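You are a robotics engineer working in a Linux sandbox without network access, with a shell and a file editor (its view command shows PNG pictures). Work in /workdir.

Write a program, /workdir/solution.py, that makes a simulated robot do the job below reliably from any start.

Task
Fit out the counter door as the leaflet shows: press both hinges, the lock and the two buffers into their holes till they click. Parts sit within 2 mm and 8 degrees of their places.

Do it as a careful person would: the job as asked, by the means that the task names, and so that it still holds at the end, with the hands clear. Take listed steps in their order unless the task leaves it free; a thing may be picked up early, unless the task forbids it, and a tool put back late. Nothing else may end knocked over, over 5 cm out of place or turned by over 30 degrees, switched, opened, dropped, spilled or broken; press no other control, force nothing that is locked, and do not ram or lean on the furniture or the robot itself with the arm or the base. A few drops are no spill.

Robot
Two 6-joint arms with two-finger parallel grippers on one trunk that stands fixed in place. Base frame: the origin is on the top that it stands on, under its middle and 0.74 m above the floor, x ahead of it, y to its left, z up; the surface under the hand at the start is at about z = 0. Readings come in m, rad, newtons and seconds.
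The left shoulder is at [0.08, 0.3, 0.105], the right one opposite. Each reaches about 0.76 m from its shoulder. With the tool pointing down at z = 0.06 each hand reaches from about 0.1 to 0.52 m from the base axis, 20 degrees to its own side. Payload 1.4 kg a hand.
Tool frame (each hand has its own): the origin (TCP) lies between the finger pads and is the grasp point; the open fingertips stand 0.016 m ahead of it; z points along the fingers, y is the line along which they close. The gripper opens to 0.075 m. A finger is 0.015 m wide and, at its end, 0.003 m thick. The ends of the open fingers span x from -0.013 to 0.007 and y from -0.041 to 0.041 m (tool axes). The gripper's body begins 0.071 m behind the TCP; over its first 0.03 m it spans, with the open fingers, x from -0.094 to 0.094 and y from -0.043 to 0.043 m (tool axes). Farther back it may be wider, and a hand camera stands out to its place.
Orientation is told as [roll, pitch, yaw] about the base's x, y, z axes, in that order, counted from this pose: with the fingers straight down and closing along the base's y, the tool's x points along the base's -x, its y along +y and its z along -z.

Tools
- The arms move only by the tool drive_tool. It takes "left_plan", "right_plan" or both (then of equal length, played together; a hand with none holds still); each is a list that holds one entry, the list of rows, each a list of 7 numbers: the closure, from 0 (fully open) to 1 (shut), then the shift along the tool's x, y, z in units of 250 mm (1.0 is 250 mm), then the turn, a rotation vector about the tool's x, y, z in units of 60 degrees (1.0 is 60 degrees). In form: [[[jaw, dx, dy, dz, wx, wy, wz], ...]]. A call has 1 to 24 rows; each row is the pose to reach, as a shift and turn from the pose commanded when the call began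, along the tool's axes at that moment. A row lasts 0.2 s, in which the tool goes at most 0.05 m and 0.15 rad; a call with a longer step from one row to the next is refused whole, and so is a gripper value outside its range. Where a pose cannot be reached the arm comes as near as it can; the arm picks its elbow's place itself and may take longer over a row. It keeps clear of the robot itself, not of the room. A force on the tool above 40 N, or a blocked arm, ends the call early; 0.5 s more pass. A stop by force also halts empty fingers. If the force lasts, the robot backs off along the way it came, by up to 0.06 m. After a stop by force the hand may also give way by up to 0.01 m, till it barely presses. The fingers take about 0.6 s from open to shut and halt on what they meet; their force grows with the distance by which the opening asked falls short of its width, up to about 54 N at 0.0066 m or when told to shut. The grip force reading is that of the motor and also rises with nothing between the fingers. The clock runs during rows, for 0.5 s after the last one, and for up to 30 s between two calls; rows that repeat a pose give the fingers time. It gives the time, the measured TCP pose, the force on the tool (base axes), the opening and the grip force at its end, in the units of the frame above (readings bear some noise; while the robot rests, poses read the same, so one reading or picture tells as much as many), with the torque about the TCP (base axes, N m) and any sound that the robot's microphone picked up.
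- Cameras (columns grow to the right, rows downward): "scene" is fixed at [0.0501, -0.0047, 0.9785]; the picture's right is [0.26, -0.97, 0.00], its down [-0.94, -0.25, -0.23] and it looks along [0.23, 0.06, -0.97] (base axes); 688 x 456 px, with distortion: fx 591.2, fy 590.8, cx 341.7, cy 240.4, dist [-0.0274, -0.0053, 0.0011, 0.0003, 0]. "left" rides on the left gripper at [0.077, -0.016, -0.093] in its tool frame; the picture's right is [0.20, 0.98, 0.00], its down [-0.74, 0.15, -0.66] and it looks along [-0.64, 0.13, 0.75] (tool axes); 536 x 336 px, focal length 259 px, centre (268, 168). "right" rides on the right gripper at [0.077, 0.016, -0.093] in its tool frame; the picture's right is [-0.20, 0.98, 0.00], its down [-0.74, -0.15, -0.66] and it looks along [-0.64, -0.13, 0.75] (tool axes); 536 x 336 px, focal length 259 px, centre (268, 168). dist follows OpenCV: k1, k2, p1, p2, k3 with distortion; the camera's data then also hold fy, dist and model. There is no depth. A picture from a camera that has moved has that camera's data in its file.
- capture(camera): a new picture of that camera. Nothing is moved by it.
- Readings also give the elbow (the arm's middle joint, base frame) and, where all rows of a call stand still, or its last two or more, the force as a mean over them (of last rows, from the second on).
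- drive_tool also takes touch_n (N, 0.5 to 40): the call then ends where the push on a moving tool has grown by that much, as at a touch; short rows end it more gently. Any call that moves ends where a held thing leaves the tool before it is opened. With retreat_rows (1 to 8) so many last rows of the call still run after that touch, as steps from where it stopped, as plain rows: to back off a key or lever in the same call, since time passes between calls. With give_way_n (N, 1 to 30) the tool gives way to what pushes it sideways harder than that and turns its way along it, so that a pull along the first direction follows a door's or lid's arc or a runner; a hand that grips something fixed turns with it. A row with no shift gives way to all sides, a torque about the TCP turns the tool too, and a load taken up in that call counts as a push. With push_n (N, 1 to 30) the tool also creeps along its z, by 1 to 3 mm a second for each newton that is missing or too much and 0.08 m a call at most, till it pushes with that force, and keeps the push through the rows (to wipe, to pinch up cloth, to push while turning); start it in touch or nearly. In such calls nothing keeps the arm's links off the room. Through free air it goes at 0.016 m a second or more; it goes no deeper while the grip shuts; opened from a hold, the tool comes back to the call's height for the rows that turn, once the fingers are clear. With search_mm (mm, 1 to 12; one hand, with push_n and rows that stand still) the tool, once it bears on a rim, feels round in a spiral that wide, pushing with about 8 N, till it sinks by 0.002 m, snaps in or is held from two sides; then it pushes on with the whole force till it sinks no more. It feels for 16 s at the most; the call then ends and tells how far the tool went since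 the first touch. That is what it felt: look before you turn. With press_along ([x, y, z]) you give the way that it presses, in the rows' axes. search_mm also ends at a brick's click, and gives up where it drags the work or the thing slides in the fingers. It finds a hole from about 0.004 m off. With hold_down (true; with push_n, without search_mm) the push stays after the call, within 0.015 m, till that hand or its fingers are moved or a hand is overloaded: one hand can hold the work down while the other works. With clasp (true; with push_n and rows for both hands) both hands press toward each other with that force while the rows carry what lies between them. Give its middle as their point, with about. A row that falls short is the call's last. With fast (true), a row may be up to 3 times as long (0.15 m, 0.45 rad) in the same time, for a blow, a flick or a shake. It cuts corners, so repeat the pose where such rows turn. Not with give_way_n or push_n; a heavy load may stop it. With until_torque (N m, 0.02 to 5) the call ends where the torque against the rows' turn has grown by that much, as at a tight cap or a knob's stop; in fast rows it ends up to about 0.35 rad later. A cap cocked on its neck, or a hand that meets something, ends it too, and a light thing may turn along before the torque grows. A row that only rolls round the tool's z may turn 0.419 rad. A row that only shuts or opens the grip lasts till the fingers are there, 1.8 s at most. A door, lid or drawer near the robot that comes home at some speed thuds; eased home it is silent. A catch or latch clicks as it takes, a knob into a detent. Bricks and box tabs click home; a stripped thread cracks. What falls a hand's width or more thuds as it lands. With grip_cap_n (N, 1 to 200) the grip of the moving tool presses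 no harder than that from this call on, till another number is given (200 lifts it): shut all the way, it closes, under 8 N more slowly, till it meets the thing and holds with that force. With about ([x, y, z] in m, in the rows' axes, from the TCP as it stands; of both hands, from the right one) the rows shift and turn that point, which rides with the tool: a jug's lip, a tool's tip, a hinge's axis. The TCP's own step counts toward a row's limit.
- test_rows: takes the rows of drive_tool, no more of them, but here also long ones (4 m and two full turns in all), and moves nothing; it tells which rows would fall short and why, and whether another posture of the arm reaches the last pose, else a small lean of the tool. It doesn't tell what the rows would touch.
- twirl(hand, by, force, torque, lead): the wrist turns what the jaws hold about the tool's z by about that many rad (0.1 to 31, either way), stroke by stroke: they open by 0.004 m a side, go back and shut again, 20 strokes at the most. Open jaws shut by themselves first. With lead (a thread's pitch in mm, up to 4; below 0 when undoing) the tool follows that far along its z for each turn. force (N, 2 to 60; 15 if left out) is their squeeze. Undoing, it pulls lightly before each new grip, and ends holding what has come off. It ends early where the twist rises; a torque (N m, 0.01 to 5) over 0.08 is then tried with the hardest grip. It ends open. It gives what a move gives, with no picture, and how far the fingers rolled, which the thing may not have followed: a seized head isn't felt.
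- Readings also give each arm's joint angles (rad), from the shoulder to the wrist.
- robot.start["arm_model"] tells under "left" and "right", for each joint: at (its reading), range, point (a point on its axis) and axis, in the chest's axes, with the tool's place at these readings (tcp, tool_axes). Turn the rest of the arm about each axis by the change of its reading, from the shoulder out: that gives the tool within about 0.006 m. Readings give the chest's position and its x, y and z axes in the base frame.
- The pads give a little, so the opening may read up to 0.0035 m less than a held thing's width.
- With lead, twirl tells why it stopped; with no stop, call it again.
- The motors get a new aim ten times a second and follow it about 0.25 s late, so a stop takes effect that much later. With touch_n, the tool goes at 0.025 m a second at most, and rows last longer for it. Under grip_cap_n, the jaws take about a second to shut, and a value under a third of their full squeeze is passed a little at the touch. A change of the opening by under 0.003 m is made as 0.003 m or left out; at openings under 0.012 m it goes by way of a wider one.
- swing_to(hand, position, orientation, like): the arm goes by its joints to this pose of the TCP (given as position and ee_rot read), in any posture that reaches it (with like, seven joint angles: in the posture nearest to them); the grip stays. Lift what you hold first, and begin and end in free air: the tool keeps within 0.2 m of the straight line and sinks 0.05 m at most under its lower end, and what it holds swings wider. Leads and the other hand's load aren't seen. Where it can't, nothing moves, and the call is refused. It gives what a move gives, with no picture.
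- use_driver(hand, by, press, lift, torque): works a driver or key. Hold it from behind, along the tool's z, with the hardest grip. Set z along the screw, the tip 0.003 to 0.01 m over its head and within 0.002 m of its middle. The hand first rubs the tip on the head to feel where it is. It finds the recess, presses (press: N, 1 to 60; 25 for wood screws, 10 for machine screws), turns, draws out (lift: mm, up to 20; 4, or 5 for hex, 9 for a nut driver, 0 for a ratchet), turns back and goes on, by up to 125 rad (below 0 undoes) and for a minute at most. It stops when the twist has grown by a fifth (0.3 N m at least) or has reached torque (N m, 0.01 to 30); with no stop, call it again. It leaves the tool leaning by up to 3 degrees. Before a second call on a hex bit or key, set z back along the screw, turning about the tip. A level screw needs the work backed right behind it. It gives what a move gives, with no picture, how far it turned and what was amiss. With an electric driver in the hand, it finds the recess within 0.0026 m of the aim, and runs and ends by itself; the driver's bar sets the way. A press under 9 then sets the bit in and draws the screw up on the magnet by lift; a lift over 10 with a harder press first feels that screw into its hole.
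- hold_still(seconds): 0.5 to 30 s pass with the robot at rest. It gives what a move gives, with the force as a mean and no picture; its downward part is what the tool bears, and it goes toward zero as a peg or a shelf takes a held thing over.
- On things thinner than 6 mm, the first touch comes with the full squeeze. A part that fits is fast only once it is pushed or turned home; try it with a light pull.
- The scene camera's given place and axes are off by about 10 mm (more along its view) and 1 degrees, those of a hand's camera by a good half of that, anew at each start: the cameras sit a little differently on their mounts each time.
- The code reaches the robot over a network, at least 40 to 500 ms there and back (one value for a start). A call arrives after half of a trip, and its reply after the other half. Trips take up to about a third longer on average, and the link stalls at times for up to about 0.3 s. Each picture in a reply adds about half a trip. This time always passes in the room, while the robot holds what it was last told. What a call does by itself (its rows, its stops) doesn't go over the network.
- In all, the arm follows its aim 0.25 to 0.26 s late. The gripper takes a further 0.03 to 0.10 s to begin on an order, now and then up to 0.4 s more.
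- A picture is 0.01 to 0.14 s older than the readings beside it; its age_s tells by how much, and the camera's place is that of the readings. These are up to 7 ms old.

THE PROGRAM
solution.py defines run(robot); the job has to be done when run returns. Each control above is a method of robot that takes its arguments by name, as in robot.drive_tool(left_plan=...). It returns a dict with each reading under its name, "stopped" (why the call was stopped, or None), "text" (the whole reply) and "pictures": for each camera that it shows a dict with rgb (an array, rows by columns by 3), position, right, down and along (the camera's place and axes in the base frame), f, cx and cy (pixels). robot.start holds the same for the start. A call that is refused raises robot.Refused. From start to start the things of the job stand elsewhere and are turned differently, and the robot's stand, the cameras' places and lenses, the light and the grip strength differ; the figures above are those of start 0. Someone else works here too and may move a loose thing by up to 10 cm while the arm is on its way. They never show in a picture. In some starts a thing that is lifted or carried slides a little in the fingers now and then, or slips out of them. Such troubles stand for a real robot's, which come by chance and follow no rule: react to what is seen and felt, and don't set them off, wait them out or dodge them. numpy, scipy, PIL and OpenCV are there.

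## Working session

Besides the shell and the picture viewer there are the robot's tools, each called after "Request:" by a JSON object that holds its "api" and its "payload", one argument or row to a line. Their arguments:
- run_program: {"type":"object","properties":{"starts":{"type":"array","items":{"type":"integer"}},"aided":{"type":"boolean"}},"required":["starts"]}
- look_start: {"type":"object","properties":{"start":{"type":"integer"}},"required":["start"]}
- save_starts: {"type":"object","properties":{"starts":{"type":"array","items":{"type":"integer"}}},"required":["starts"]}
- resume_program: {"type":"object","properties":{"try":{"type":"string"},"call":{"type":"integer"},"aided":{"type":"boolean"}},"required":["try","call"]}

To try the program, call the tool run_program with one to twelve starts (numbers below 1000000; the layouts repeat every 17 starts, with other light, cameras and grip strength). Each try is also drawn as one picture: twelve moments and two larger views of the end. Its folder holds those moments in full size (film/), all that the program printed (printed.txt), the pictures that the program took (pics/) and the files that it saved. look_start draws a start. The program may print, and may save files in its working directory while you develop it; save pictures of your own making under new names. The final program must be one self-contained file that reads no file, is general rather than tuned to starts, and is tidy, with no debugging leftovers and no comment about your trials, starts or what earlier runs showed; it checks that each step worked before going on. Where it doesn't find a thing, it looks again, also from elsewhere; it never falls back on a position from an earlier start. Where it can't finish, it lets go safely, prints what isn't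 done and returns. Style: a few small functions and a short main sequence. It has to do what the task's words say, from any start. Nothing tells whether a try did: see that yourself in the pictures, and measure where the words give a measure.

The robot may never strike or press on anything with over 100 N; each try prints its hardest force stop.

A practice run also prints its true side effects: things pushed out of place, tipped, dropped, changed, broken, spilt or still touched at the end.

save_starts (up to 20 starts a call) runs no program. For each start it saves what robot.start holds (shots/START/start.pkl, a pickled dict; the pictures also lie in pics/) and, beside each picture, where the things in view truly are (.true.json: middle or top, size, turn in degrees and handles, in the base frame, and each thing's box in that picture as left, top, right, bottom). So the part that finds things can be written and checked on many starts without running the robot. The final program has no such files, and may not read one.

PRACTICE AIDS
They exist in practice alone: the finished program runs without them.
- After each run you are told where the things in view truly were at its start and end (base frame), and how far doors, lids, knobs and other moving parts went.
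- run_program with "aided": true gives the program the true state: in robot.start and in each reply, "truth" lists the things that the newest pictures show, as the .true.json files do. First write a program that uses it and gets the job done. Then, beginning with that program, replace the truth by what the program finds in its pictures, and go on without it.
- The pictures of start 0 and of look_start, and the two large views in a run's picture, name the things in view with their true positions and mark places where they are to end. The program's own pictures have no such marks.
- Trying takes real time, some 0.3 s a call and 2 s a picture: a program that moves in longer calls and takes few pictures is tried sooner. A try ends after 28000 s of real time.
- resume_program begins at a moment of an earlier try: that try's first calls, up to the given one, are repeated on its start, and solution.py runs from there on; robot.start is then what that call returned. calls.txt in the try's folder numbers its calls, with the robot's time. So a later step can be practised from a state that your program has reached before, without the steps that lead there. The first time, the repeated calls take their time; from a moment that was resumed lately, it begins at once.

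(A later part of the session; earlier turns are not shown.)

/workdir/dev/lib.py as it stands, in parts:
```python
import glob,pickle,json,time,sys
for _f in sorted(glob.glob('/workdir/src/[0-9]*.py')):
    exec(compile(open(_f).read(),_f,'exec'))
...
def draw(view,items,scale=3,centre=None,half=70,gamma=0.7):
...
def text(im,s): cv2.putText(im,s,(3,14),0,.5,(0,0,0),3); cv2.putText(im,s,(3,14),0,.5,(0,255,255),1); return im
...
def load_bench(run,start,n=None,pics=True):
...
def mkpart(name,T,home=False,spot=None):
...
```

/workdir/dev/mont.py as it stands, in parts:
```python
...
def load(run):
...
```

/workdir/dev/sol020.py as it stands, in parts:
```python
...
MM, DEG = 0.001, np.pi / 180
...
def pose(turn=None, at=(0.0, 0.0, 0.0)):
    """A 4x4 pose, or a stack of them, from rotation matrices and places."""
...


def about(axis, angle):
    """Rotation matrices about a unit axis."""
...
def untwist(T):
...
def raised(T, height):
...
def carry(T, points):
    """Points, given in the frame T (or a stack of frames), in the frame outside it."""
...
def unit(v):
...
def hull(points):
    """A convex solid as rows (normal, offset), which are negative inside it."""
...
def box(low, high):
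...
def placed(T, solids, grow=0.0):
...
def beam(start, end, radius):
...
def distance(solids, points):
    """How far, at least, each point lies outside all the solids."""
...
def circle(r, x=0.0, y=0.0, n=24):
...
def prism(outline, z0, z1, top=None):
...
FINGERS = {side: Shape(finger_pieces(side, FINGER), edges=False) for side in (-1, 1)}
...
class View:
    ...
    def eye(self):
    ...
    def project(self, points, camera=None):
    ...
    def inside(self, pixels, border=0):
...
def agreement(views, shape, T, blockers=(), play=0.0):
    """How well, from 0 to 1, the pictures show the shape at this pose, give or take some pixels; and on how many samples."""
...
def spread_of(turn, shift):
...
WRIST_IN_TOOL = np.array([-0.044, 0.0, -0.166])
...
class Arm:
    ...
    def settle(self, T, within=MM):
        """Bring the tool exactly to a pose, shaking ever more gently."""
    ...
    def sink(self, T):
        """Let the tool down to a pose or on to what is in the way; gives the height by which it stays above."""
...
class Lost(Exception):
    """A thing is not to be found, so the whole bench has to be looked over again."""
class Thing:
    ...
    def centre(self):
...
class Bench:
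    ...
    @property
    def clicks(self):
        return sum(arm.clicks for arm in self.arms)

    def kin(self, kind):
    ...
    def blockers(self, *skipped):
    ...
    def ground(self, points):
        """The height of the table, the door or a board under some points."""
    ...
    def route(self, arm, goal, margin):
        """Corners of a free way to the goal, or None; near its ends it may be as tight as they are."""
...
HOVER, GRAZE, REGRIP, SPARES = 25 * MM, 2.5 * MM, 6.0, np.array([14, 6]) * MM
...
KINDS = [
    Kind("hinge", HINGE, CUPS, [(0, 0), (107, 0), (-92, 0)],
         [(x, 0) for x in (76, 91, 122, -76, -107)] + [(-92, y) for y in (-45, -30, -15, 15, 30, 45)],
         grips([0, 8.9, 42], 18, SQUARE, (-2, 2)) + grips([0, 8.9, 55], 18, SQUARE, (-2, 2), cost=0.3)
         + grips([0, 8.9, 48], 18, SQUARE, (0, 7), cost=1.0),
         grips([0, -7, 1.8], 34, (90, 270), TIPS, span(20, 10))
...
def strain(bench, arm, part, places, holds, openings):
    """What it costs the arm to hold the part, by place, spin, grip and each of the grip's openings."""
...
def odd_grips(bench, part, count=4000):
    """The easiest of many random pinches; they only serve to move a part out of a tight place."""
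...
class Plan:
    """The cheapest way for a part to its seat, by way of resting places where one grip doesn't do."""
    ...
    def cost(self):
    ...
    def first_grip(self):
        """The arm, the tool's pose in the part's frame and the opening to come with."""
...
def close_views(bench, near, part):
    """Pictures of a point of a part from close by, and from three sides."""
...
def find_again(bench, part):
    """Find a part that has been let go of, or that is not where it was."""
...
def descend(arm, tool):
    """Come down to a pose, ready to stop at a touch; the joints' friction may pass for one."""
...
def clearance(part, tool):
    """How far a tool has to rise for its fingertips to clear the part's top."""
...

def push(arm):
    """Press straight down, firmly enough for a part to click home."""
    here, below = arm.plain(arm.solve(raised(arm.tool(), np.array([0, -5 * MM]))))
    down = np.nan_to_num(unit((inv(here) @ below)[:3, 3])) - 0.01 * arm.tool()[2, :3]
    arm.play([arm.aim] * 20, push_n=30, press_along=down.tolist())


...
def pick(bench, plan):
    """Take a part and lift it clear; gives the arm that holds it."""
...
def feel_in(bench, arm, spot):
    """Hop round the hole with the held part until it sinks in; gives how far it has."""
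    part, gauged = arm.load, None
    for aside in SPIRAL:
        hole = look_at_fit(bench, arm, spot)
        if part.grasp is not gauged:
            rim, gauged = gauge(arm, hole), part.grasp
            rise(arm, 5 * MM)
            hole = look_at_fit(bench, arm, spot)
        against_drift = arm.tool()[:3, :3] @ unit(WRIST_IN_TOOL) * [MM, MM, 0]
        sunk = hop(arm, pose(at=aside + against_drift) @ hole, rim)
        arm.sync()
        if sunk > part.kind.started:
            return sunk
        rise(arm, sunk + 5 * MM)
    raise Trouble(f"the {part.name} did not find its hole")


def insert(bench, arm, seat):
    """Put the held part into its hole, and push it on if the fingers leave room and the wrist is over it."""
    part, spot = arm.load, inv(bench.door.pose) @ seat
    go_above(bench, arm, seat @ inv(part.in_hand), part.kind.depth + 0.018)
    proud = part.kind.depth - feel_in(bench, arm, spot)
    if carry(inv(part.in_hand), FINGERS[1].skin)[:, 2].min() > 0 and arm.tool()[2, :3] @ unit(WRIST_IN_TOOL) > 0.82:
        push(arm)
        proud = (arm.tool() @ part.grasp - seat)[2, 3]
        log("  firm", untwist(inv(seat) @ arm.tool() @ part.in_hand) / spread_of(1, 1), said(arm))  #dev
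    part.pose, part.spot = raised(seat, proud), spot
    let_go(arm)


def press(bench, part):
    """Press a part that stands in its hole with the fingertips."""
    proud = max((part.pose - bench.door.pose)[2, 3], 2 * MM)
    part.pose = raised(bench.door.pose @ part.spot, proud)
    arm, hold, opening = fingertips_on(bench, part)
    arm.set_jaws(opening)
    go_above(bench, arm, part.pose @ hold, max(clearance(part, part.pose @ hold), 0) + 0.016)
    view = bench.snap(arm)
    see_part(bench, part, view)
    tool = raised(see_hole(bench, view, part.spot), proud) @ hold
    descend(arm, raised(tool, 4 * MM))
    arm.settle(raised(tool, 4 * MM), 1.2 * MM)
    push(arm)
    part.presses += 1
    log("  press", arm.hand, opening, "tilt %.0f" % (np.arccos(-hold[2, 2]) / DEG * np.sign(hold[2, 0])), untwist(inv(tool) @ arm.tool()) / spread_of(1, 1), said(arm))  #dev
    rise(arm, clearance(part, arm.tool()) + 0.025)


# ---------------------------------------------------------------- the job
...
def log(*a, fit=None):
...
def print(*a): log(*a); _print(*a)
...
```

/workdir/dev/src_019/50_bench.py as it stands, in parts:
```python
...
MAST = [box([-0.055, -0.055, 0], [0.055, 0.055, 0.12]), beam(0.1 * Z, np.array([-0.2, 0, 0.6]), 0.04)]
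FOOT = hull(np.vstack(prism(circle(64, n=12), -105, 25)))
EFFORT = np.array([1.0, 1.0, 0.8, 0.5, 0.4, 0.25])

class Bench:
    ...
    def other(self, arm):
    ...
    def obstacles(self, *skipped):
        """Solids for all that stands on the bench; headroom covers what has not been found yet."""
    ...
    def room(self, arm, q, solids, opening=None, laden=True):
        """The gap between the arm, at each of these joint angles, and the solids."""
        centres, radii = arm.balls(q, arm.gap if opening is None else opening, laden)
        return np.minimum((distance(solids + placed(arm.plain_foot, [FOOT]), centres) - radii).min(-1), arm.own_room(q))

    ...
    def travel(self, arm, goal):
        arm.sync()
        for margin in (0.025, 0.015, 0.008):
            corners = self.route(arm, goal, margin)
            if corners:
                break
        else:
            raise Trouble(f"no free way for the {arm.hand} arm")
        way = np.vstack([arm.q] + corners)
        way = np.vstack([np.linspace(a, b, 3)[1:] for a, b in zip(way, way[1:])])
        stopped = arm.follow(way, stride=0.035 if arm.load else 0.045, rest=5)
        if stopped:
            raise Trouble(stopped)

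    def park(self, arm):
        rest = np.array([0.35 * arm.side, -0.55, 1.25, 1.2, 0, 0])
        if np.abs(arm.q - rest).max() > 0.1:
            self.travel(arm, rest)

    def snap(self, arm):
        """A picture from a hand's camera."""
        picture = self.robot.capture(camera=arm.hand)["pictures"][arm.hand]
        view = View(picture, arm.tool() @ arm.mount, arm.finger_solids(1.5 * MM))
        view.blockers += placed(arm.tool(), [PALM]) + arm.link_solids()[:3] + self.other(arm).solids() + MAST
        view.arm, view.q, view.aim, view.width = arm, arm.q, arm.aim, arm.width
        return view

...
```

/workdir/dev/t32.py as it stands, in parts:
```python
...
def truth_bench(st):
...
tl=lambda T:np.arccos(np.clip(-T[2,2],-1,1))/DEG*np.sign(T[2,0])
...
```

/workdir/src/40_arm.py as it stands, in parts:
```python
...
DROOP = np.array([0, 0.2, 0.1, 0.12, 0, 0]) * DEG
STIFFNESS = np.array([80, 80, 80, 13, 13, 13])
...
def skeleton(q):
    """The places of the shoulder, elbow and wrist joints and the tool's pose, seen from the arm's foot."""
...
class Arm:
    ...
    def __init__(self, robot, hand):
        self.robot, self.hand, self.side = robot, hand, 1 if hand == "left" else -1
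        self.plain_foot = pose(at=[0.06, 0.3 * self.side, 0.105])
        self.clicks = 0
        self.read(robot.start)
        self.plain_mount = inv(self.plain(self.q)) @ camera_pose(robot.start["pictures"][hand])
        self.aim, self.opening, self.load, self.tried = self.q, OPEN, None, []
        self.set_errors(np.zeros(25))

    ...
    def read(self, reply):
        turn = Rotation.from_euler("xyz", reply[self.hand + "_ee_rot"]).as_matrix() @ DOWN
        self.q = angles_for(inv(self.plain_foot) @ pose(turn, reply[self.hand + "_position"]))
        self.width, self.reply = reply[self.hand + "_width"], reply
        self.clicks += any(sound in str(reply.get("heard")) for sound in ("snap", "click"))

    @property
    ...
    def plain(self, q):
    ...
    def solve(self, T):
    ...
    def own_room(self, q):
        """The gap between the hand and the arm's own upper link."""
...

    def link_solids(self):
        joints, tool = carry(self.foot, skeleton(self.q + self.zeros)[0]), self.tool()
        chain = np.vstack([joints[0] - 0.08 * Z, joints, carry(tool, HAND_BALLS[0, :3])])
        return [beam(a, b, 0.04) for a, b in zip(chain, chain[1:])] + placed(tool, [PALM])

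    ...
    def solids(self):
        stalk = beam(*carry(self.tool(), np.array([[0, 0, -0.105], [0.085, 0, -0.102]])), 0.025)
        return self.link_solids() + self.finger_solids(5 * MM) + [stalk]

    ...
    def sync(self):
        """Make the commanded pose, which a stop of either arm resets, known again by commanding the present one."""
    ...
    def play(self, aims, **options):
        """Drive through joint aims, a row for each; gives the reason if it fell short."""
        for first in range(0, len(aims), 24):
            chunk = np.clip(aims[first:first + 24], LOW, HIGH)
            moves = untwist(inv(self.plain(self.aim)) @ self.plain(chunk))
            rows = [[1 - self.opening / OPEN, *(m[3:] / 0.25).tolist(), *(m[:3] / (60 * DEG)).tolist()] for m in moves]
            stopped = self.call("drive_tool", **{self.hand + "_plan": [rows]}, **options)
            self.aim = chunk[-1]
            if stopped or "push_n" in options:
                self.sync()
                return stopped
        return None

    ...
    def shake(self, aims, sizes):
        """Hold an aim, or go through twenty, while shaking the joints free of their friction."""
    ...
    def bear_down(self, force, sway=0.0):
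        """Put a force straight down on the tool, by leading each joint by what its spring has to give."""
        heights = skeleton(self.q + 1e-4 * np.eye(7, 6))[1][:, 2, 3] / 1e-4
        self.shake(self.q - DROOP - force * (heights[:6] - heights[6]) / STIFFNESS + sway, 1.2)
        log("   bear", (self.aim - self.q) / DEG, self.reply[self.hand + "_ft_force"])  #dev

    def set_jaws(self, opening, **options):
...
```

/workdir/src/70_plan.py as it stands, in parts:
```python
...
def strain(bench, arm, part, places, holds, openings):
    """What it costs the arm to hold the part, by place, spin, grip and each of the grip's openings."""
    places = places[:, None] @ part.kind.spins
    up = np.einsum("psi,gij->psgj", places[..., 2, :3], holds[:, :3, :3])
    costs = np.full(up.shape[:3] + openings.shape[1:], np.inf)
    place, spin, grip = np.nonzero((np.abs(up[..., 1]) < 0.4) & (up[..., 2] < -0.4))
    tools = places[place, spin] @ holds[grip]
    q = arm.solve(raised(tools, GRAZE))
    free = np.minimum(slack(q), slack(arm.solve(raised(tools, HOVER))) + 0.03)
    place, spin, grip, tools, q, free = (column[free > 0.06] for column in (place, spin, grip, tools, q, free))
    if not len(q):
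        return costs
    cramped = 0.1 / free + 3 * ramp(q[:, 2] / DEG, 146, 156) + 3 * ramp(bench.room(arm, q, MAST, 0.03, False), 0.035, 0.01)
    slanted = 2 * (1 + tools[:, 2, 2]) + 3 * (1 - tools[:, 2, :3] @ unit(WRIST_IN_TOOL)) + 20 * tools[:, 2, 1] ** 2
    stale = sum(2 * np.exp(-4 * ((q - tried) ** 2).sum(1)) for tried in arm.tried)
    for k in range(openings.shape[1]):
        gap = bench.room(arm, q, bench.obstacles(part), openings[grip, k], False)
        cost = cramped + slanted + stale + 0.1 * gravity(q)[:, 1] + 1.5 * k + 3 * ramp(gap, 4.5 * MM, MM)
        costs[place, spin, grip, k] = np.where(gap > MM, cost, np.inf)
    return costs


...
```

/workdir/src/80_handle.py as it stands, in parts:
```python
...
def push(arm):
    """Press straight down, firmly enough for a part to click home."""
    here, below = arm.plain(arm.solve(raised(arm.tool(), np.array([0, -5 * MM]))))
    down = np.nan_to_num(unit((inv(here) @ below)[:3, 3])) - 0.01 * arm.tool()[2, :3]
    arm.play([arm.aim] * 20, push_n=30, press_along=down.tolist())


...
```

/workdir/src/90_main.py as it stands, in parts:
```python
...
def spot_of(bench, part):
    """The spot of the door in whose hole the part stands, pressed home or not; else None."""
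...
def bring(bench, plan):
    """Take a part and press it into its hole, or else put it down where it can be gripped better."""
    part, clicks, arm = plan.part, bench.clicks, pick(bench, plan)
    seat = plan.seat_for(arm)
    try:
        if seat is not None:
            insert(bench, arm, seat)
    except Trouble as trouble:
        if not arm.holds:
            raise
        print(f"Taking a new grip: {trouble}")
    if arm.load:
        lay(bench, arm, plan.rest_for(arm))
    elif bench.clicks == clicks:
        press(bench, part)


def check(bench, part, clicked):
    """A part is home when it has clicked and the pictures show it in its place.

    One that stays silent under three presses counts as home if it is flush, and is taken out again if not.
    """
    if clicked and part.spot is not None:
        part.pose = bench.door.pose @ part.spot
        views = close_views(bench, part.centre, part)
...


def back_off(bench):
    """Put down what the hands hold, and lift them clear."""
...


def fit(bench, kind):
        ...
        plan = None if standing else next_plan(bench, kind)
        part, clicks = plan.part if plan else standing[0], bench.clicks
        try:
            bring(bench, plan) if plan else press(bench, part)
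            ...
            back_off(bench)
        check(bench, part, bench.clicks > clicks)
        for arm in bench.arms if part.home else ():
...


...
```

View /workdir/v/m.png

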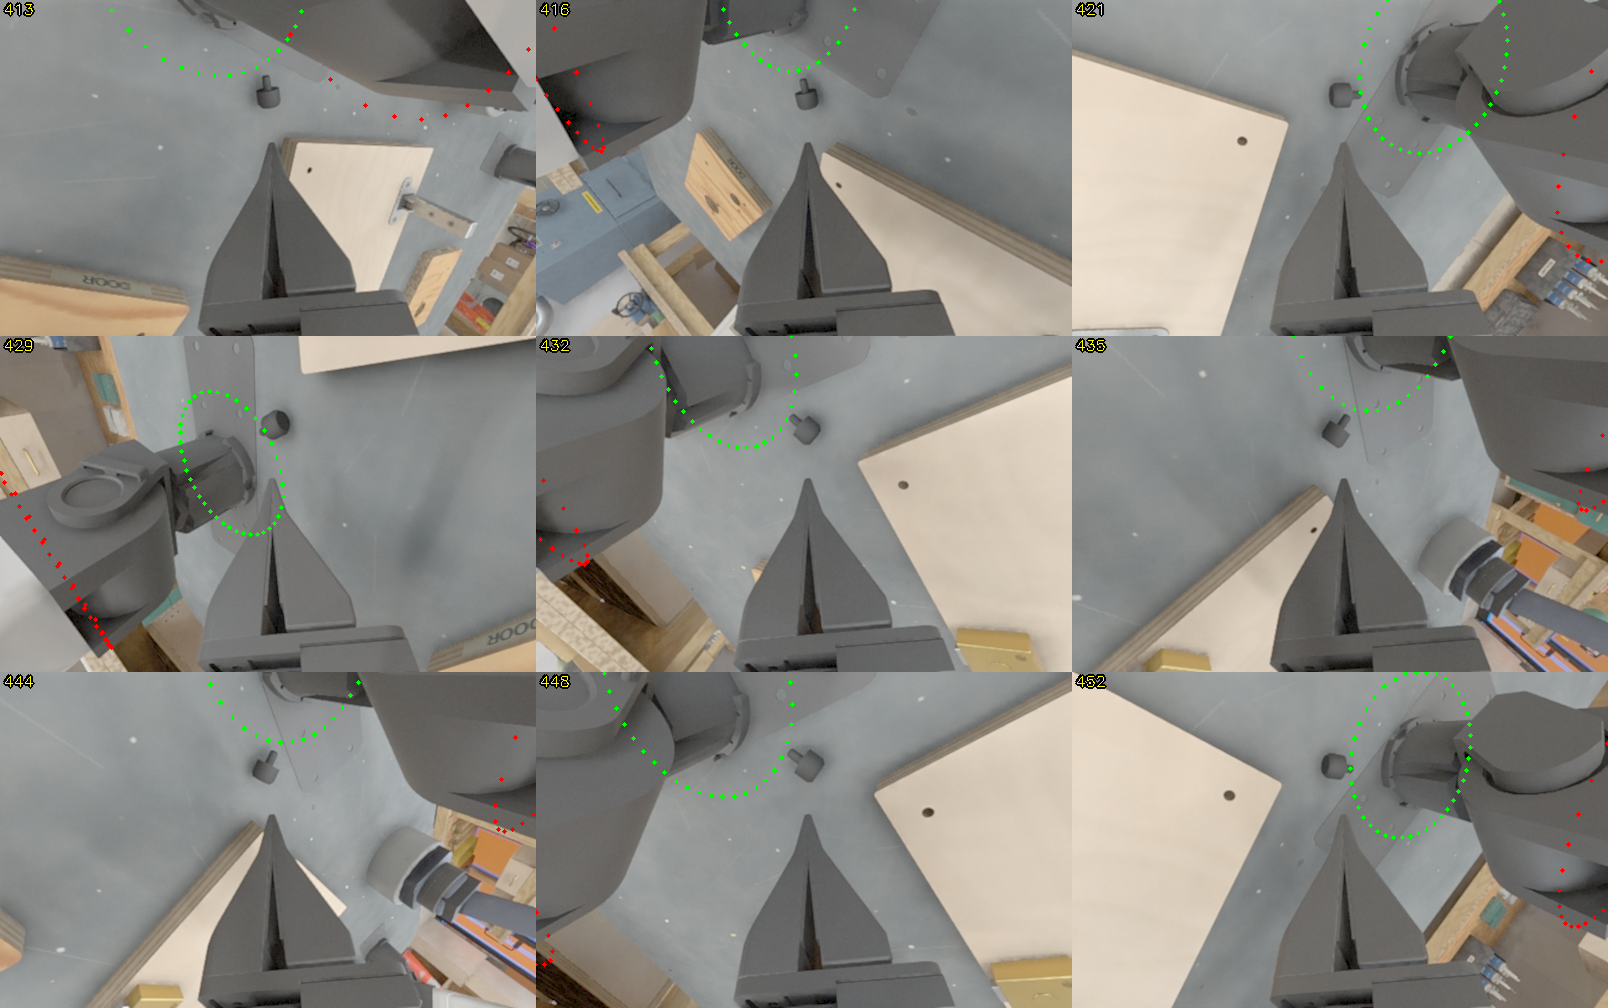

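```bash
cd /workdir; rm -rf dev/src_020; cp -r src dev/src_020; python - <<'E'
import re
def sub(f,a,b,n=1):
    p='/workdir/src/'+f; s=open(p).read(); assert s.count(a)==n,(f,a,s.count(a)); open(p,'w').write(s.replace(a,b))
# feet and parked arm
sub('50_bench.py','''FOOT = hull(np.vstack(prism(circle(64, n=12), -105, 25)))
''','''FOOT = [hull(np.vstack(prism(circle(r, n=12), low, high))) for r, low, high in ((42, -105, -55), (64, -55, 25))]
''')
sub('50_bench.py','''        return np.minimum((distance(solids + placed(arm.plain_foot, [FOOT]), centres) - radii).min(-1), arm.own_room(q))''',
'''        feet = [solid for each in self.arms for solid in placed(each.plain_foot, FOOT)]
        return np.minimum((distance(solids + feet, centres) - radii).min(-1), arm.own_room(q))''')
sub('50_bench.py','''        rest = np.array([0.35 * arm.side, -0.55, 1.25, 1.2, 0, 0])
        if np.abs(arm.q - rest).max() > 0.1:
            self.travel(arm, rest)''','''        if np.abs(arm.q - arm.parked).max() > 0.1:
            self.travel(arm, arm.parked)''')
sub('40_arm.py','''        self.clicks = 0
''','''        self.parked, self.clicks = np.array([0.35 * self.side, -0.55, 1.25, 1.2, 0, 0]), 0
''')
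sub('40_arm.py','''        self.clicks += any(sound in str(reply.get("heard")) for sound in ("snap", "click"))
''','''        heard = str(reply.get("heard"))
        self.clicks += heard.count("snap") + heard.count("click") - heard.count("pop")
''')
sub('40_arm.py','''    def link_solids(self):
        joints, tool = carry(self.foot, skeleton(self.q + self.zeros)[0]), self.tool()
''','''    def link_solids(self, q):
        joints, tool = carry(self.foot, skeleton(q + self.zeros)[0]), self.tool(q, q)
''')
sub('40_arm.py','return self.link_solids() + self.finger','return self.link_solids(self.q) + self.finger')
sub('50_bench.py','arm.link_solids()[:3]','arm.link_solids(arm.q)[:3]')
sub('70_plan.py','''    for k in range(openings.shape[1]):
        gap = bench.room(arm, q, bench.obstacles(part), openings[grip, k], False)''','''    solids = bench.obstacles(part) + bench.other(arm).link_solids(bench.other(arm).parked)
    for k in range(openings.shape[1]):
        gap = bench.room(arm, q, solids, openings[grip, k], False)''')
sub('40_arm.py','''        self.shake(self.q - DROOP - force * (heights[:6] - heights[6]) / STIFFNESS + sway, 1.2)
        log("   bear", (self.aim - self.q) / DEG, self.reply[self.hand + "_ft_force"])  #dev
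''','''        stopped = self.shake(self.q - DROOP - force * (heights[:6] - heights[6]) / STIFFNESS + sway, 1.2)
        log("   bear", force, (self.aim - self.q) / DEG, self.reply[self.hand + "_ft_force"], self.tool()[:3, 3] / MM)  #dev
        return stopped
''')
sub('40_arm.py','''            if stopped or "push_n" in options:''','''            if stopped:''')
sub('80_handle.py','''    """Press straight down, firmly enough for a part to click home."""
    here, below = arm.plain(arm.solve(raised(arm.tool(), np.array([0, -5 * MM]))))
    down = np.nan_to_num(unit((inv(here) @ below)[:3, 3])) - 0.01 * arm.tool()[2, :3]
    arm.play([arm.aim] * 20, push_n=30, press_along=down.tolist())
''','''    """Press straight down, ever harder, until the part clicks home or the hand slides."""
    clicks, start = arm.clicks, arm.tool()
    for force in (8, 15, 22, 28, 32):
        if arm.bear_down(force) or arm.clicks > clicks or norm((arm.tool() - start)[:2, 3]) > 6 * MM:
            break
    arm.sync()
''')
E
grep -rn "heard" runs/020_*/log.txt | sed 's/.*heard: //' | cut -c1-30 | sort | uniq -c; python - <<'E'
import pickle,glob,collections
c=collections.Counter()
for f in glob.glob('/workdir/runs/0[12]*/log.pkl'):
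    L=pickle.load(open(f,'rb'))
    for x in L['calls']:
        if x[2].get('heard'): c[repr(x[2]['heard'])]+=1
print(c)
E
```

```text
      1 pop
     53 snap
      1 snap | stops so far: 1, the ha
Counter({"'snap'": 80, "'thud'": 2, "'pop'": 2})
```

```bash
cd /workdir; cat > dev/ed.py <<'E'
def sub(f,a,b,n=1):
    import glob
    p=glob.glob('/workdir/src/'+f+'*')[0]; s=open(p).read(); assert s.count(a)==n,(f,a,s.count(a)); open(p,'w').write(s.replace(a,b))
E
cd dev; python - <<'E'
from ed import sub
sub('50','''    def clicks(self):
        return sum(arm.clicks for arm in self.arms)
''','''    def clicked(self):
        """Whether a part has clicked home, and not popped out again, since the count began."""
        return sum(arm.clicks for arm in self.arms) > 0
''')
sub('80','''def push(arm):''','''def push(bench, arm):''')
sub('80','''    clicks, start = arm.clicks, arm.tool()
    for force in (8, 15, 22, 28, 32):
        if arm.bear_down(force) or arm.clicks > clicks or norm((arm.tool() - start)[:2, 3]) > 6 * MM:
''','''    start = arm.tool()
    for force in (8, 15, 22, 28, 32):
        if bench.clicked or norm((arm.tool() - start)[:2, 3]) > 6 * MM or arm.bear_down(force):
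''')
sub('80','''        if sunk > part.kind.started:
''','''        if sunk > part.kind.started or bench.clicked:
''')
sub('80','''    if carry(inv(part.in_hand), FINGERS[1].skin)[:, 2].min() > 0 and arm.tool()[2, :3] @ unit(WRIST_IN_TOOL) > 0.82:
        push(arm)
''','''    if carry(inv(part.in_hand), FINGERS[1].skin)[:, 2].min() > 0 and arm.tool()[2, :3] @ unit(WRIST_IN_TOOL) > 0.82:
        push(bench, arm)
''')
sub('80','''    descend(arm, raised(tool, 4 * MM))
    arm.settle(raised(tool, 4 * MM), 1.2 * MM)
    push(arm)
''','''    descend(arm, raised(tool, 4 * MM))
    arm.settle(raised(tool, 4 * MM), 1.2 * MM)
    for drop in (4, 9):
        if arm.sink(raised(tool, -drop * MM)) > 2.5 * MM:
            break
    log("  touch", untwist(inv(tool) @ arm.tool()) / spread_of(1, 1))  #dev
    push(bench, arm)
''')
sub('90','''    part, clicks, arm = plan.part, bench.clicks, pick(bench, plan)
''','''    part, arm = plan.part, pick(bench, plan)
''')
sub('90','''    elif bench.clicks == clicks:
''','''    elif not bench.clicked:
''')
s=open('/workdir/src/90_main.py').read()
a=s.index('def check('); b=s.index('def back_off')
s=s[:a]+'''def check(bench, part):
    """A part that has clicked has to show in its hole; one that has not is looked for, wherever it has got to.

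    One that stays silent under three presses counts as home if it is flush, and is taken out again if not.
    """
    if bench.clicked and part.spot is not None:
        part.pose, part.home = bench.door.pose @ part.spot, True
        views = close_views(bench, part.centre, part)
        log("  home?", agreement(views, part.shape, part.pose, bench.blockers(part), 2.5), fit=(views, part.shape, part.pose, bench.blockers(part)))  #dev
        if agreement(views, part.shape, part.pose, bench.blockers(part), 2.5)[0] < 0.3:
            raise Lost("the door is not where it was")
    else:
        find_again(bench, part)
        part.spot = spot_of(bench, part)
        flush = (part.pose - bench.door.pose)[2, 3] < 1.5 * MM
        part.home = part.spot is not None and (bench.clicked or flush and part.presses >= 3)
        if not part.home and part.presses >= 3:
            part.spot, part.presses = None, 0


'''+s[b:]
open('/workdir/src/90_main.py','w').write(s)
sub('90','''        part, clicks = plan.part if plan else standing[0], bench.clicks
''','''        part = plan.part if plan else standing[0]
        for arm in bench.arms:
            arm.clicks = 0
''')
sub('90','check(bench, part, bench.clicks > clicks)','check(bench, part)')
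E
cat > t43.py <<'E'
from t32 import *
# Monte Carlo: a loose table part moved by up to 10 cm
rng=np.random.default_rng(int(sys.argv[1])); out=[]
for it in range(int(sys.argv[2])):
    st=int(rng.integers(17)); b=truth_bench(st)
    loose=[p for p in b.parts if b.ground(p.centre[None])[0]==0]
    p=loose[rng.integers(len(loose))]
    for _ in range(100):
        a=rng.uniform(0,2*np.pi); d=rng.uniform(.05,.1); c=p.centre*[1,1,0]
        T=pose(at=c+d*about(Z,a)@X)@pose(about(Z,rng.uniform(-.5,.5)))@pose(at=-c)@p.pose
        S=b.obstacles(p)[1:]+[s for ar in b.arms for s in placed(ar.plain_foot,FOOT[:1])]
        if distance(S,carry(T,p.shape.corners)*[1,1,0]+.008*Z).min()>.012: break
    p.pose=T; kind=p.kind
    done=[k for k in KINDS[:KINDS.index(kind)]]
    b.parts=[x for x in b.parts if x.kind not in done]+[mkpart(k.name,b.door.pose@s) for k in done for s in k.spots]
    P=Plan(b,p,kind.spots[0]); o=''
    if np.isfinite(P.cost):
        arm,hold,op=P.first_grip(); q=arm.solve(raised(p.pose@hold,clearance(p,p.pose@hold)+.012)); arm.q=arm.parked; b.other(arm).q=b.other(arm).aim=b.other(arm).parked; arm.opening=op
        o='%s %.0f/%.0f sq%d route %s'%(arm.hand[0],tl(p.pose@hold),tl(hold),P.square,b.route(arm,q,.008) is not None)
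    print(st,p.name,p.centre[:2],'t%.0f'%(np.arccos(p.pose[2,2])/DEG),'%.1f'%P.cost,o,flush=True)
E
(timeout 500 python t43.py 1 150 > /tmp/mc1.txt 2>&1 &  timeout 500 python t43.py 2 150 > /tmp/mc2.txt 2>&1; wait); cat /tmp/mc[12].txt | wc -l; cat /tmp/mc[12].txt | grep -E "inf|False|sq0|Error"
```

```text
219
8 buffer [ 0.19 -0.29] t90 22.8 r -10/95 sq0 route True
2 buffer [ 0.44 -0.14] t90 20.9 r -4/-93 sq0 route True
13 buffer [0.15 0.35] t90 24.8 l 12/-78 sq0 route True
4 buffer [ 0.15 -0.34] t90 24.3 r 28/98 sq0 route True
0 buffer [ 0.19 -0.32] t90 21.4 r -9/-85 sq0 route True
13 buffer [0.15 0.3 ] t90 26.2 l 33/-86 sq0 route True
4 buffer [ 0.14 -0.29] t90 26.9 r 27/81 sq0 route True
12 hinge [0.69 0.28] t106 inf 
4 buffer [ 0.18 -0.32] t90 21.8 r 15/85 sq0 route True
8 buffer [ 0.13 -0.34] t90 28.3 r 38/-99 sq0 route True
7 buffer [0.14 0.31] t90 26.2 l 18/-94 sq0 route True
13 buffer [0.2  0.29] t90 21.2 l -7/-91 sq0 route True
12 hinge [0.63 0.18] t106 27.6 l -36/70 sq0 route True
13 buffer [0.16 0.31] t90 24.5 l 17/-85 sq0 route True
13 buffer [0.18 0.3 ] t90 22.3 l 5/-85 sq0 route True
0 buffer [ 0.2  -0.32] t90 20.4 r 3/88 sq0 route True
4 buffer [ 0.13 -0.26] t90 24.1 r 23/83 sq0 route True
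12 hinge [0.69 0.25] t106 inf 
4 buffer [ 0.12 -0.27] t90 29.8 r 28/72 sq0 route True
4 buffer [ 0.17 -0.35] t90 22.1 r 14/-83 sq0 route True
ValueError: cannot convert float NaN to integer
```

```bash
cd /workdir/dev; tail -12 /tmp/mc2.txt; tail -3 /tmp/mc1.txt; cat /tmp/mc[12].txt | awk '{print $2}' | sort | uniq -c
```

```text
13 buffer [0.27 0.44] t90 20.3 l 0/-90 sq1 route True
Traceback (most recent call last):
  File "/workdir/dev/t43.py", line 19, in <module>
    o='%s %.0f/%.0f sq%d route %s'%(arm.hand[0],tl(p.pose@hold),tl(hold),P.square,b.route(arm,q,.008) is not None)
                                                                                  ~~~~~~~^^^^^^^^^^^^
  File "/workdir/src/50_bench.py", line 95, in route
    if passable(*ends):
       ~~~~~~~~^^^^^^^
  File "/workdir/src/50_bench.py", line 93, in passable
    return free(np.linspace(a, b, int(norm((b - a) * EFFORT) / 0.025) + 3)).all()
                                  ~~~^^^^^^^^^^^^^^^^^^^^^^^^^^^^^^^^
ValueError: cannot convert float NaN to integer
0 buffer [ 0.2  -0.32] t90 20.4 r 3/88 sq0 route True
3 buffer [0.27 0.39] t180 22.2 l 38/-142 sq1 route True
15 buffer [0.16 0.11] t90 19.6 r -30/60 sq1 route True
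      3 
      1 "/workdir/dev/t43.py",
      2 "/workdir/src/50_bench.py",
      1 %.0f/%.0f
      1 (most
    175 buffer
      1 cannot
      1 free(np.linspace(a,
      8 hinge
     25 lock
      1 passable(*ends):
```

```bash
cd /workdir/dev; python t32.py 12 15 | cut -c1-200; python t33.py | sed -n 1,22p | cut -c1-260; python - <<'E'
import json,glob
for f in glob.glob('/workdir/shots/12/pics/*scene*.true.json'):
    t=json.load(open(f)); t=t if isinstance(t,list) else t['things']
    for x in t: print({k:v for k,v in x.items() if k not in('box',)})
E
ls /workdir/shots/12/pics
```

```text
[183, 114, 24]
12 hinge [0.64 0.27] t106 INF False True | 36.8 l 17/-104 o24 2s
12 hinge [ 0.22 -0.19] t91 15.9 r -31/60 o32 | 16.1 r -31/60 o32 1s
12 lock [ 0.14 -0.08] t0 3.5 l 0/0 o53 0s
12 buffer [0.56 0.34] t180 33.1 l -15/165 o30 | 32.3 l -16/164 o30 12s
12 buffer [ 0.06 -0.08] t180 INF False True | INF False True 15s
15 hinge [0.38 0.19] t0 3.3 l 0/0 o32 | 2.8 l -15/-15 o32 0s
15 hinge [ 0.41 -0.38] t91 26.3 r 1/-90 o32 | 20.7 r 1/-90 o32 1s
15 lock [ 0.22 -0.34] t0 2.3 r 0/0 o53 0s
15 buffer [0.21 0.17] t90 14.5 r -51/39 o30 | 13.6 r -51/39 o30 1s
15 buffer [ 0.29 -0.44] t90 24.0 r -13/77 o33 | 22.5 r -9/84 o35 5s
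3 buffer [0.27 0.32 0.01] to slab 8.0  part 0.1 leaflet 185 axis [ 0. -0. -1.] [array([-114.01,  283.11,   -8.  ]), array([-70.47, -69.58,  -8.  ]), array([-574.,  -55.,   -8.])] [array([ 0., -0., -1.]), array([ 0.,  0., -1.]), array([ 0.,  0., -1.])]
     left 55 of 120 tilt 38 0.0158 {'table': 4.0, 'slabs': -0.0, 'mast': 97.4, 'leaf': 97.4, 'parts': 97.4}
     left 55 of 120 tilt 38 0.0158 {'table': 4.0, 'slabs': -1.1, 'mast': 93.9, 'leaf': 93.9, 'parts': 93.9}
     left 55 of 120 tilt -52 0.0158 {'table': 1.5, 'slabs': -1.5, 'mast': 74.8, 'leaf': 74.8, 'parts': 74.8}
     right 15 of 120 tilt -45 0.0158 {'table': 4.8, 'slabs': -2.5, 'mast': 57.2, 'leaf': 86.9, 'parts': 86.9}
     right 15 of 120 tilt -45 0.0158 {'table': 4.8, 'slabs': -2.5, 'mast': 64.7, 'leaf': 72.4, 'parts': 72.4}
     right 15 of 120 tilt -45 0.0158 {'table': 4.8, 'slabs': -3.0, 'mast': 58.1, 'leaf': 58.6, 'parts': 58.6}
12 buffer [0.56 0.34 0.01] to slab 10.4  part 2.5 leaflet 150 axis [-0. -0. -1.] [array([-114.81, -360.9 ,   -8.  ]), array([-72.83, -13.44,  -8.  ]), array([-613.93, -105.05,   -8.  ])] [array([-0.,  0., -1.]), array([ 0.,  0., -1.]), array([ 0.,  0., -1.])]
     left 37 of 120 tilt -52 0.0158 {'table': 1.5, 'slabs': -1.9, 'mast': 111.6, 'leaf': 111.6, 'parts': 111.6}
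     left 37 of 120 tilt -45 0.0158 {'table': 4.8, 'slabs': -2.3, 'mast': 110.9, 'leaf': 110.9, 'parts': 110.9}
     left 37 of 120 tilt -45 0.0158 {'table': 4.8, 'slabs': -2.5, 'mast': 116.2, 'leaf': 74.8, 'parts': 116.2}
12 buffer [ 0.06 -0.08  0.01] to slab 7.4  part -0.5 leaflet 213 axis [ 0. -0. -1.] [array([ 69.28, 267.47,  -8.  ]), array([579.12, -74.25,  -8.  ]), array([ 40.81, -97.38,  -8.  ])] [array([-0.,  0., -1.]), array([-0.,  0., -1.]), array([-0.,  0., -1.])]
     left 49 of 120 tilt -45 0.0158 {'table': 4.8, 'slabs': -4.8, 'mast': -3.5, 'leaf': 113.0, 'parts': 113.0}
     left 49 of 120 tilt -52 0.0158 {'table': 1.5, 'slabs': -4.4, 'mast': -5.2, 'leaf': 119.5, 'parts': 119.5}
     left 49 of 120 tilt 38 0.0158 {'table': 4.0, 'slabs': -6.4, 'mast': 8.0, 'leaf': 99.4, 'parts': 99.4}
     right 54 of 120 tilt -45 0.0158 {'table': -0.2, 'slabs': -2.5, 'mast': -0.2, 'leaf': -0.2, 'parts': -0.2}
     right 54 of 120 tilt -45 0.0158 {'table': 4.8, 'slabs': -2.5, 'mast': 3.9, 'leaf': 27.3, 'parts': 27.3}
     right 54 of 120 tilt -45 0.0158 {'table': 4.8, 'slabs': -2.5, 'mast': 2.7, 'leaf': 58.8, 'parts': 58.8}
13 buffer [0.22 0.36 0.01] to slab 13.1  part 1.8 leaflet 222 axis [0.97 0.26 0.  ] [array([ -23.05, -307.25,  -10.17]), array([ -44.  , -103.  ,  -10.17]), array([-566.69, -212.63,  -10.17])] [array([-1.  , -0.07,  0.  ]), array([-0.26,  0.97,  0.  ]), array(
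     left 19 of 63 tilt 0 0.0158 {'table': 3.8, 'slabs': -1.0, 'mast': 4.9, 'leaf': 4.9, 'parts': 4.9}
     left 19 of 63 tilt -15 0.0158 {'table': 0.5, 'slabs': -1.3, 'mast': 8.9, 'leaf': 8.9, 'parts': 8.9}
     left 19 of 63 tilt 21 0.0158 {'table': -1.1, 'slabs': -3.3, 'mast': 41.9, 'leaf': 41.9, 'parts': 41.9}
{'name': 'counter door blank', 'centre': [0.265, 0.105, 0.009], 'size': [0.32, 0.2, 0.018], 'yaw': 146.0, 'tilt': 0, 'foot_top_z': [0.0, 0.018]}
{'name': 'concealed hinge', 'centre': [0.637, 0.271, 0.01], 'size': [0.062, 0.037, 0.08], 'yaw': -168.0, 'tilt': 106, 'foot_top_z': [-0.018, 0.039]}
{'name': 'concealed hinge', 'centre': [0.218, -0.192, 0.018], 'size': [0.062, 0.037, 0.08], 'yaw': -163.0, 'tilt': 91, 'foot_top_z': [-0.001, 0.037]}
{'name': 'brass cupboard lock', 'centre': [0.138, -0.076, 0.016], 'size': [0.04, 0.044, 0.03], 'yaw': -51.0, 'tilt': 0, 'foot_top_z': [0.002, 0.031]}
{'name': 'door buffer', 'centre': [0.562, 0.34, 0.01], 'size': [0.016, 0.016, 0.02], 'yaw': -19.0, 'tilt': 180, 'foot_top_z': [0.0, 0.021]}
{'name': 'door buffer', 'centre': [0.058, -0.078, 0.01], 'size': [0.016, 0.016, 0.02], 'yaw': 49.0, 'tilt': 180, 'foot_top_z': [0.0, 0.021]}
{'name': 'hinge parts board', 'centre': [0.52, 0.279, 0.009], 'size': [0.125, 0.18, 0.018], 'yaw': -135.0, 'tilt': 0, 'foot_top_z': [0.0, 0.018]}
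{'name': 'counter door leaflet', 'centre': [0.521, -0.09, 0.133], 'size': [0.42, 0.193, 0.265], 'yaw': -134.0, 'tilt': 0, 'foot_top_z': [0.0, 0.265]}
{'name': 'lock parts board', 'centre': [0.151, -0.128, 0.009], 'size': [0.125, 0.18, 0.018], 'yaw': -141.0, 'tilt': 0, 'foot_top_z': [0.0, 0.018]}
000_left.json
000_left.png
000_left.true.json
000_right.json
000_right.png
000_right.true.json
000_scene.json
000_scene.png
000_scene.true.json
```

Request:
{"api": "look_start", "payload": {
  "start": 12
}}

```text
clock: 0.0
left_position: [0.3981, 0.2939, 0.1107]
left_ee_rot: [-0.012, 0.007, 0.005]
left_ft_force: [0.0, 0.2, 0.2]
left_moment: [-0.01, -0.05, 0.01]
left_width: 0.0749
left_finger_force: 0.0
left_joint angles: [0.01, 0.436, 0.0, 1.349, 1.363, 1.559, 0.016]
left_elbow: [0.1918, 0.299, 0.3441]
right_position: [0.3793, -0.4067, 0.1197]
right_ee_rot: [0.012, 0.021, -0.016]
right_ft_force: [0.0, 0.3, 0.1]
right_moment: [-0.03, 0.01, 0.02]
right_width: 0.0749
right_finger_force: 0.0
right_joint angles: [-0.29, 0.44, 0.0, 1.311, 1.414, 1.566, -0.274]
right_elbow: [0.1872, -0.338, 0.3439]
chest position: [0.0, -0.0001, 0.1052]
chest axes: [[1.0, 0.0, 0.0], [0.0, 1.0, 0.0], [0.0, 0.0, 1.0]]
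pictures: runs/021_start12/pics/000_scene.png, runs/021_start12/pics/000_right.png, runs/021_start12/pics/000_left.png
```

View /workdir/runs/021_start12/pics/000_scene.png

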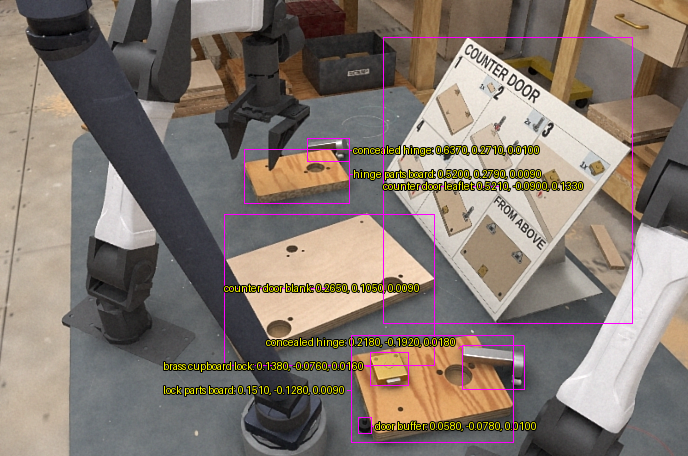

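```bash
cd /workdir/dev; cat > t44.py <<'E'
from lib import *
ims=[]
for st in (38,37,39,43):
    b=load_bench(20,st,None,True)
    V=[v for v in b.views if v.inside(v.project(np.array([[0,0,0.0],[0,0,.1]])),35).all()]
    V=sorted(V,key=lambda v:norm(v.eye))[:3]
    for v in V:
        c=np.array([0,0,.06]); half=90; im=draw(v,[],2,c,half,gamma=0.5); o=v.project(c[None])[0].round()-half
        t=np.arange(40)*.157
        for r,z,col in ((.05,0,(0,255,0)),(.05,.04,(0,0,255)),(.035,.08,(255,0,0)),(.025,.12,(255,0,255)),(.025,.2,(0,255,255))):
            P=(v.project(np.c_[r*np.cos(t),r*np.sin(t),np.full(40,z)])-o+.5)*2
            for p in P: cv2.circle(im,tuple(np.clip(p,-999,999).astype(int).tolist()),1,col,-1)
        ims.append(text(im,'%d %s'%(st,v.eye.round(2))))
ims+= [0*ims[0]]*(-len(ims)%4)
cv2.imwrite('../v/m.png',np.vstack([np.hstack(ims[k:k+4]) for k in range(0,len(ims),4)]))
E
python t44.py
```

```text
(no output)
```

View /workdir/v/m.png

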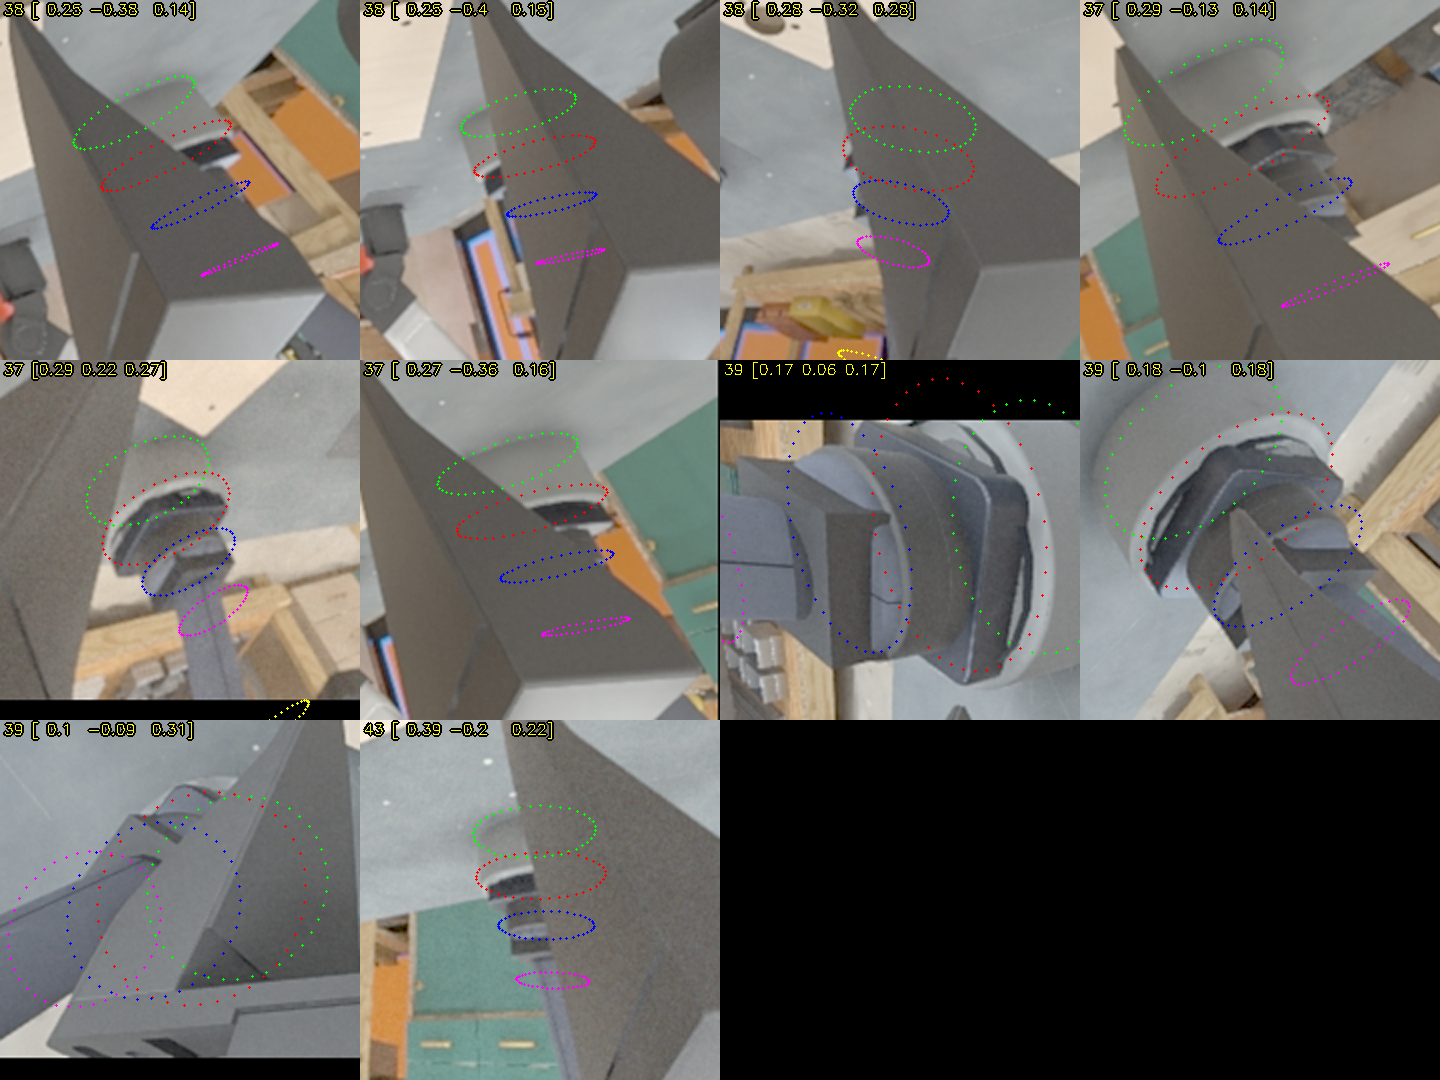

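```bash
cd /workdir/dev; python - <<'E'
from ed import sub
sub('50','''MAST = [box([-0.055, -0.055, 0], [0.055, 0.055, 0.12]), beam(0.1 * Z, np.array([-0.2, 0, 0.6]), 0.04)]
FOOT = [hull(np.vstack(prism(circle(r, n=12), low, high))) for r, low, high in ((42, -105, -55), (64, -55, 25))]
''','''MAST = [drum(53, 0, 62), drum(43, 62, 112), beam(0.1 * Z, np.array([-0.2, 0, 0.6]), 0.032)]
FOOT = [drum(42, -105, -55), drum(64, -55, 25)]
''')
sub('20','''def stations(''','''def drum(r, z0, z1):
    return hull(np.vstack(prism(circle(r, n=12), z0, z1)))


def stations(''')
E
cat > t45.py <<'E'
from t32 import *
b=truth_bench(12)
for name,xy in (('hinge',(.64,.27)),('buffer',(.06,-.08)),('buffer',(.56,.34))):
    p=min([p for p in b.parts if p.name==name],key=lambda p:norm(p.centre[:2]-xy)); kind=p.kind
    b.parts=[x for x in b.parts if KINDS.index(x.kind)>=KINDS.index(kind)]
    print(name,p.centre)
    for it in range(6):
        t=time.time(); G=odd_grips(b,p)
        C=np.array([strain(b,a,p,p.pose[None],G.hold,G.width[:,None]+SPARES)[0] for a in b.arms])+G.cost[:,None]
        h,s,k,n=np.unravel_index(C.argmin(),C.shape); T=p.pose@kind.spins[s]@G.hold[k]
        print('  ',np.isfinite(C.min((0,1,3))).sum(),'%.1f'%C.min(),h,n,'w%.1f tilt %.0f roll %.0f'%(G.width[k]/MM,tl(T),np.arcsin(T[2,1])/DEG),carry(T,np.array([[-.001,0,.013]]))[0]/MM,'%.1fs'%(time.time()-t))
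E
python t45.py
```

```text
hinge [0.64 0.27 0.01]
   0 inf 0 0 w50.2 tilt -3 roll 2 [631.33 254.02   6.6 ] 0.4s
   1 13.0 0 1 w18.1 tilt 17 roll -17 [638.15 274.17  19.15] 0.2s
   3 10.6 0 1 w21.6 tilt -23 roll -19 [632.28 297.11   9.89] 0.2s
   2 8.6 0 0 w18.0 tilt 35 roll -16 [636.23 278.52  21.12] 0.2s
   1 9.5 0 0 w20.9 tilt -22 roll 14 [633.94 292.34   7.69] 0.2s
   1 12.7 0 1 w21.5 tilt 23 roll -18 [643.55 259.55  10.54] 0.2s
buffer [ 0.06 -0.08  0.01]
   15 7.6 1 0 w6.2 tilt -35 roll 1 [ 55.7  -74.44  16.08] 6.0s
   15 7.2 1 0 w6.2 tilt -37 roll -3 [ 54.24 -74.77  17.74] 5.4s
   18 7.6 1 0 w6.1 tilt -32 roll -2 [ 54.36 -74.8   14.12] 4.6s
   16 8.5 1 0 w16.4 tilt -34 roll 3 [ 54.73 -74.53  10.74] 6.1s
   14 8.6 1 0 w16.6 tilt -32 roll 2 [ 53.92 -74.78   9.89] 5.7s
   18 8.1 1 0 w16.3 tilt -29 roll 5 [ 54.25 -73.05  10.74] 5.9s
buffer [0.56 0.34 0.01]
   12 4.7 0 0 w16.3 tilt -20 roll -4 [565.63 342.75   9.05] 1.9s
   13 4.6 0 0 w16.2 tilt -20 roll -3 [566.02 343.34   9.23] 1.8s
   13 4.6 0 0 w6.1 tilt -22 roll 1 [567.09 343.47  14.69] 1.9s
   14 4.6 0 0 w16.3 tilt -17 roll -1 [565.93 343.61   8.95] 1.5s
   12 4.7 0 0 w16.5 tilt -19 roll -3 [565.97 342.56   8.67] 1.2s
   12 4.7 0 0 w16.2 tilt -19 roll -5 [567.51 344.23   8.32] 1.4s
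```

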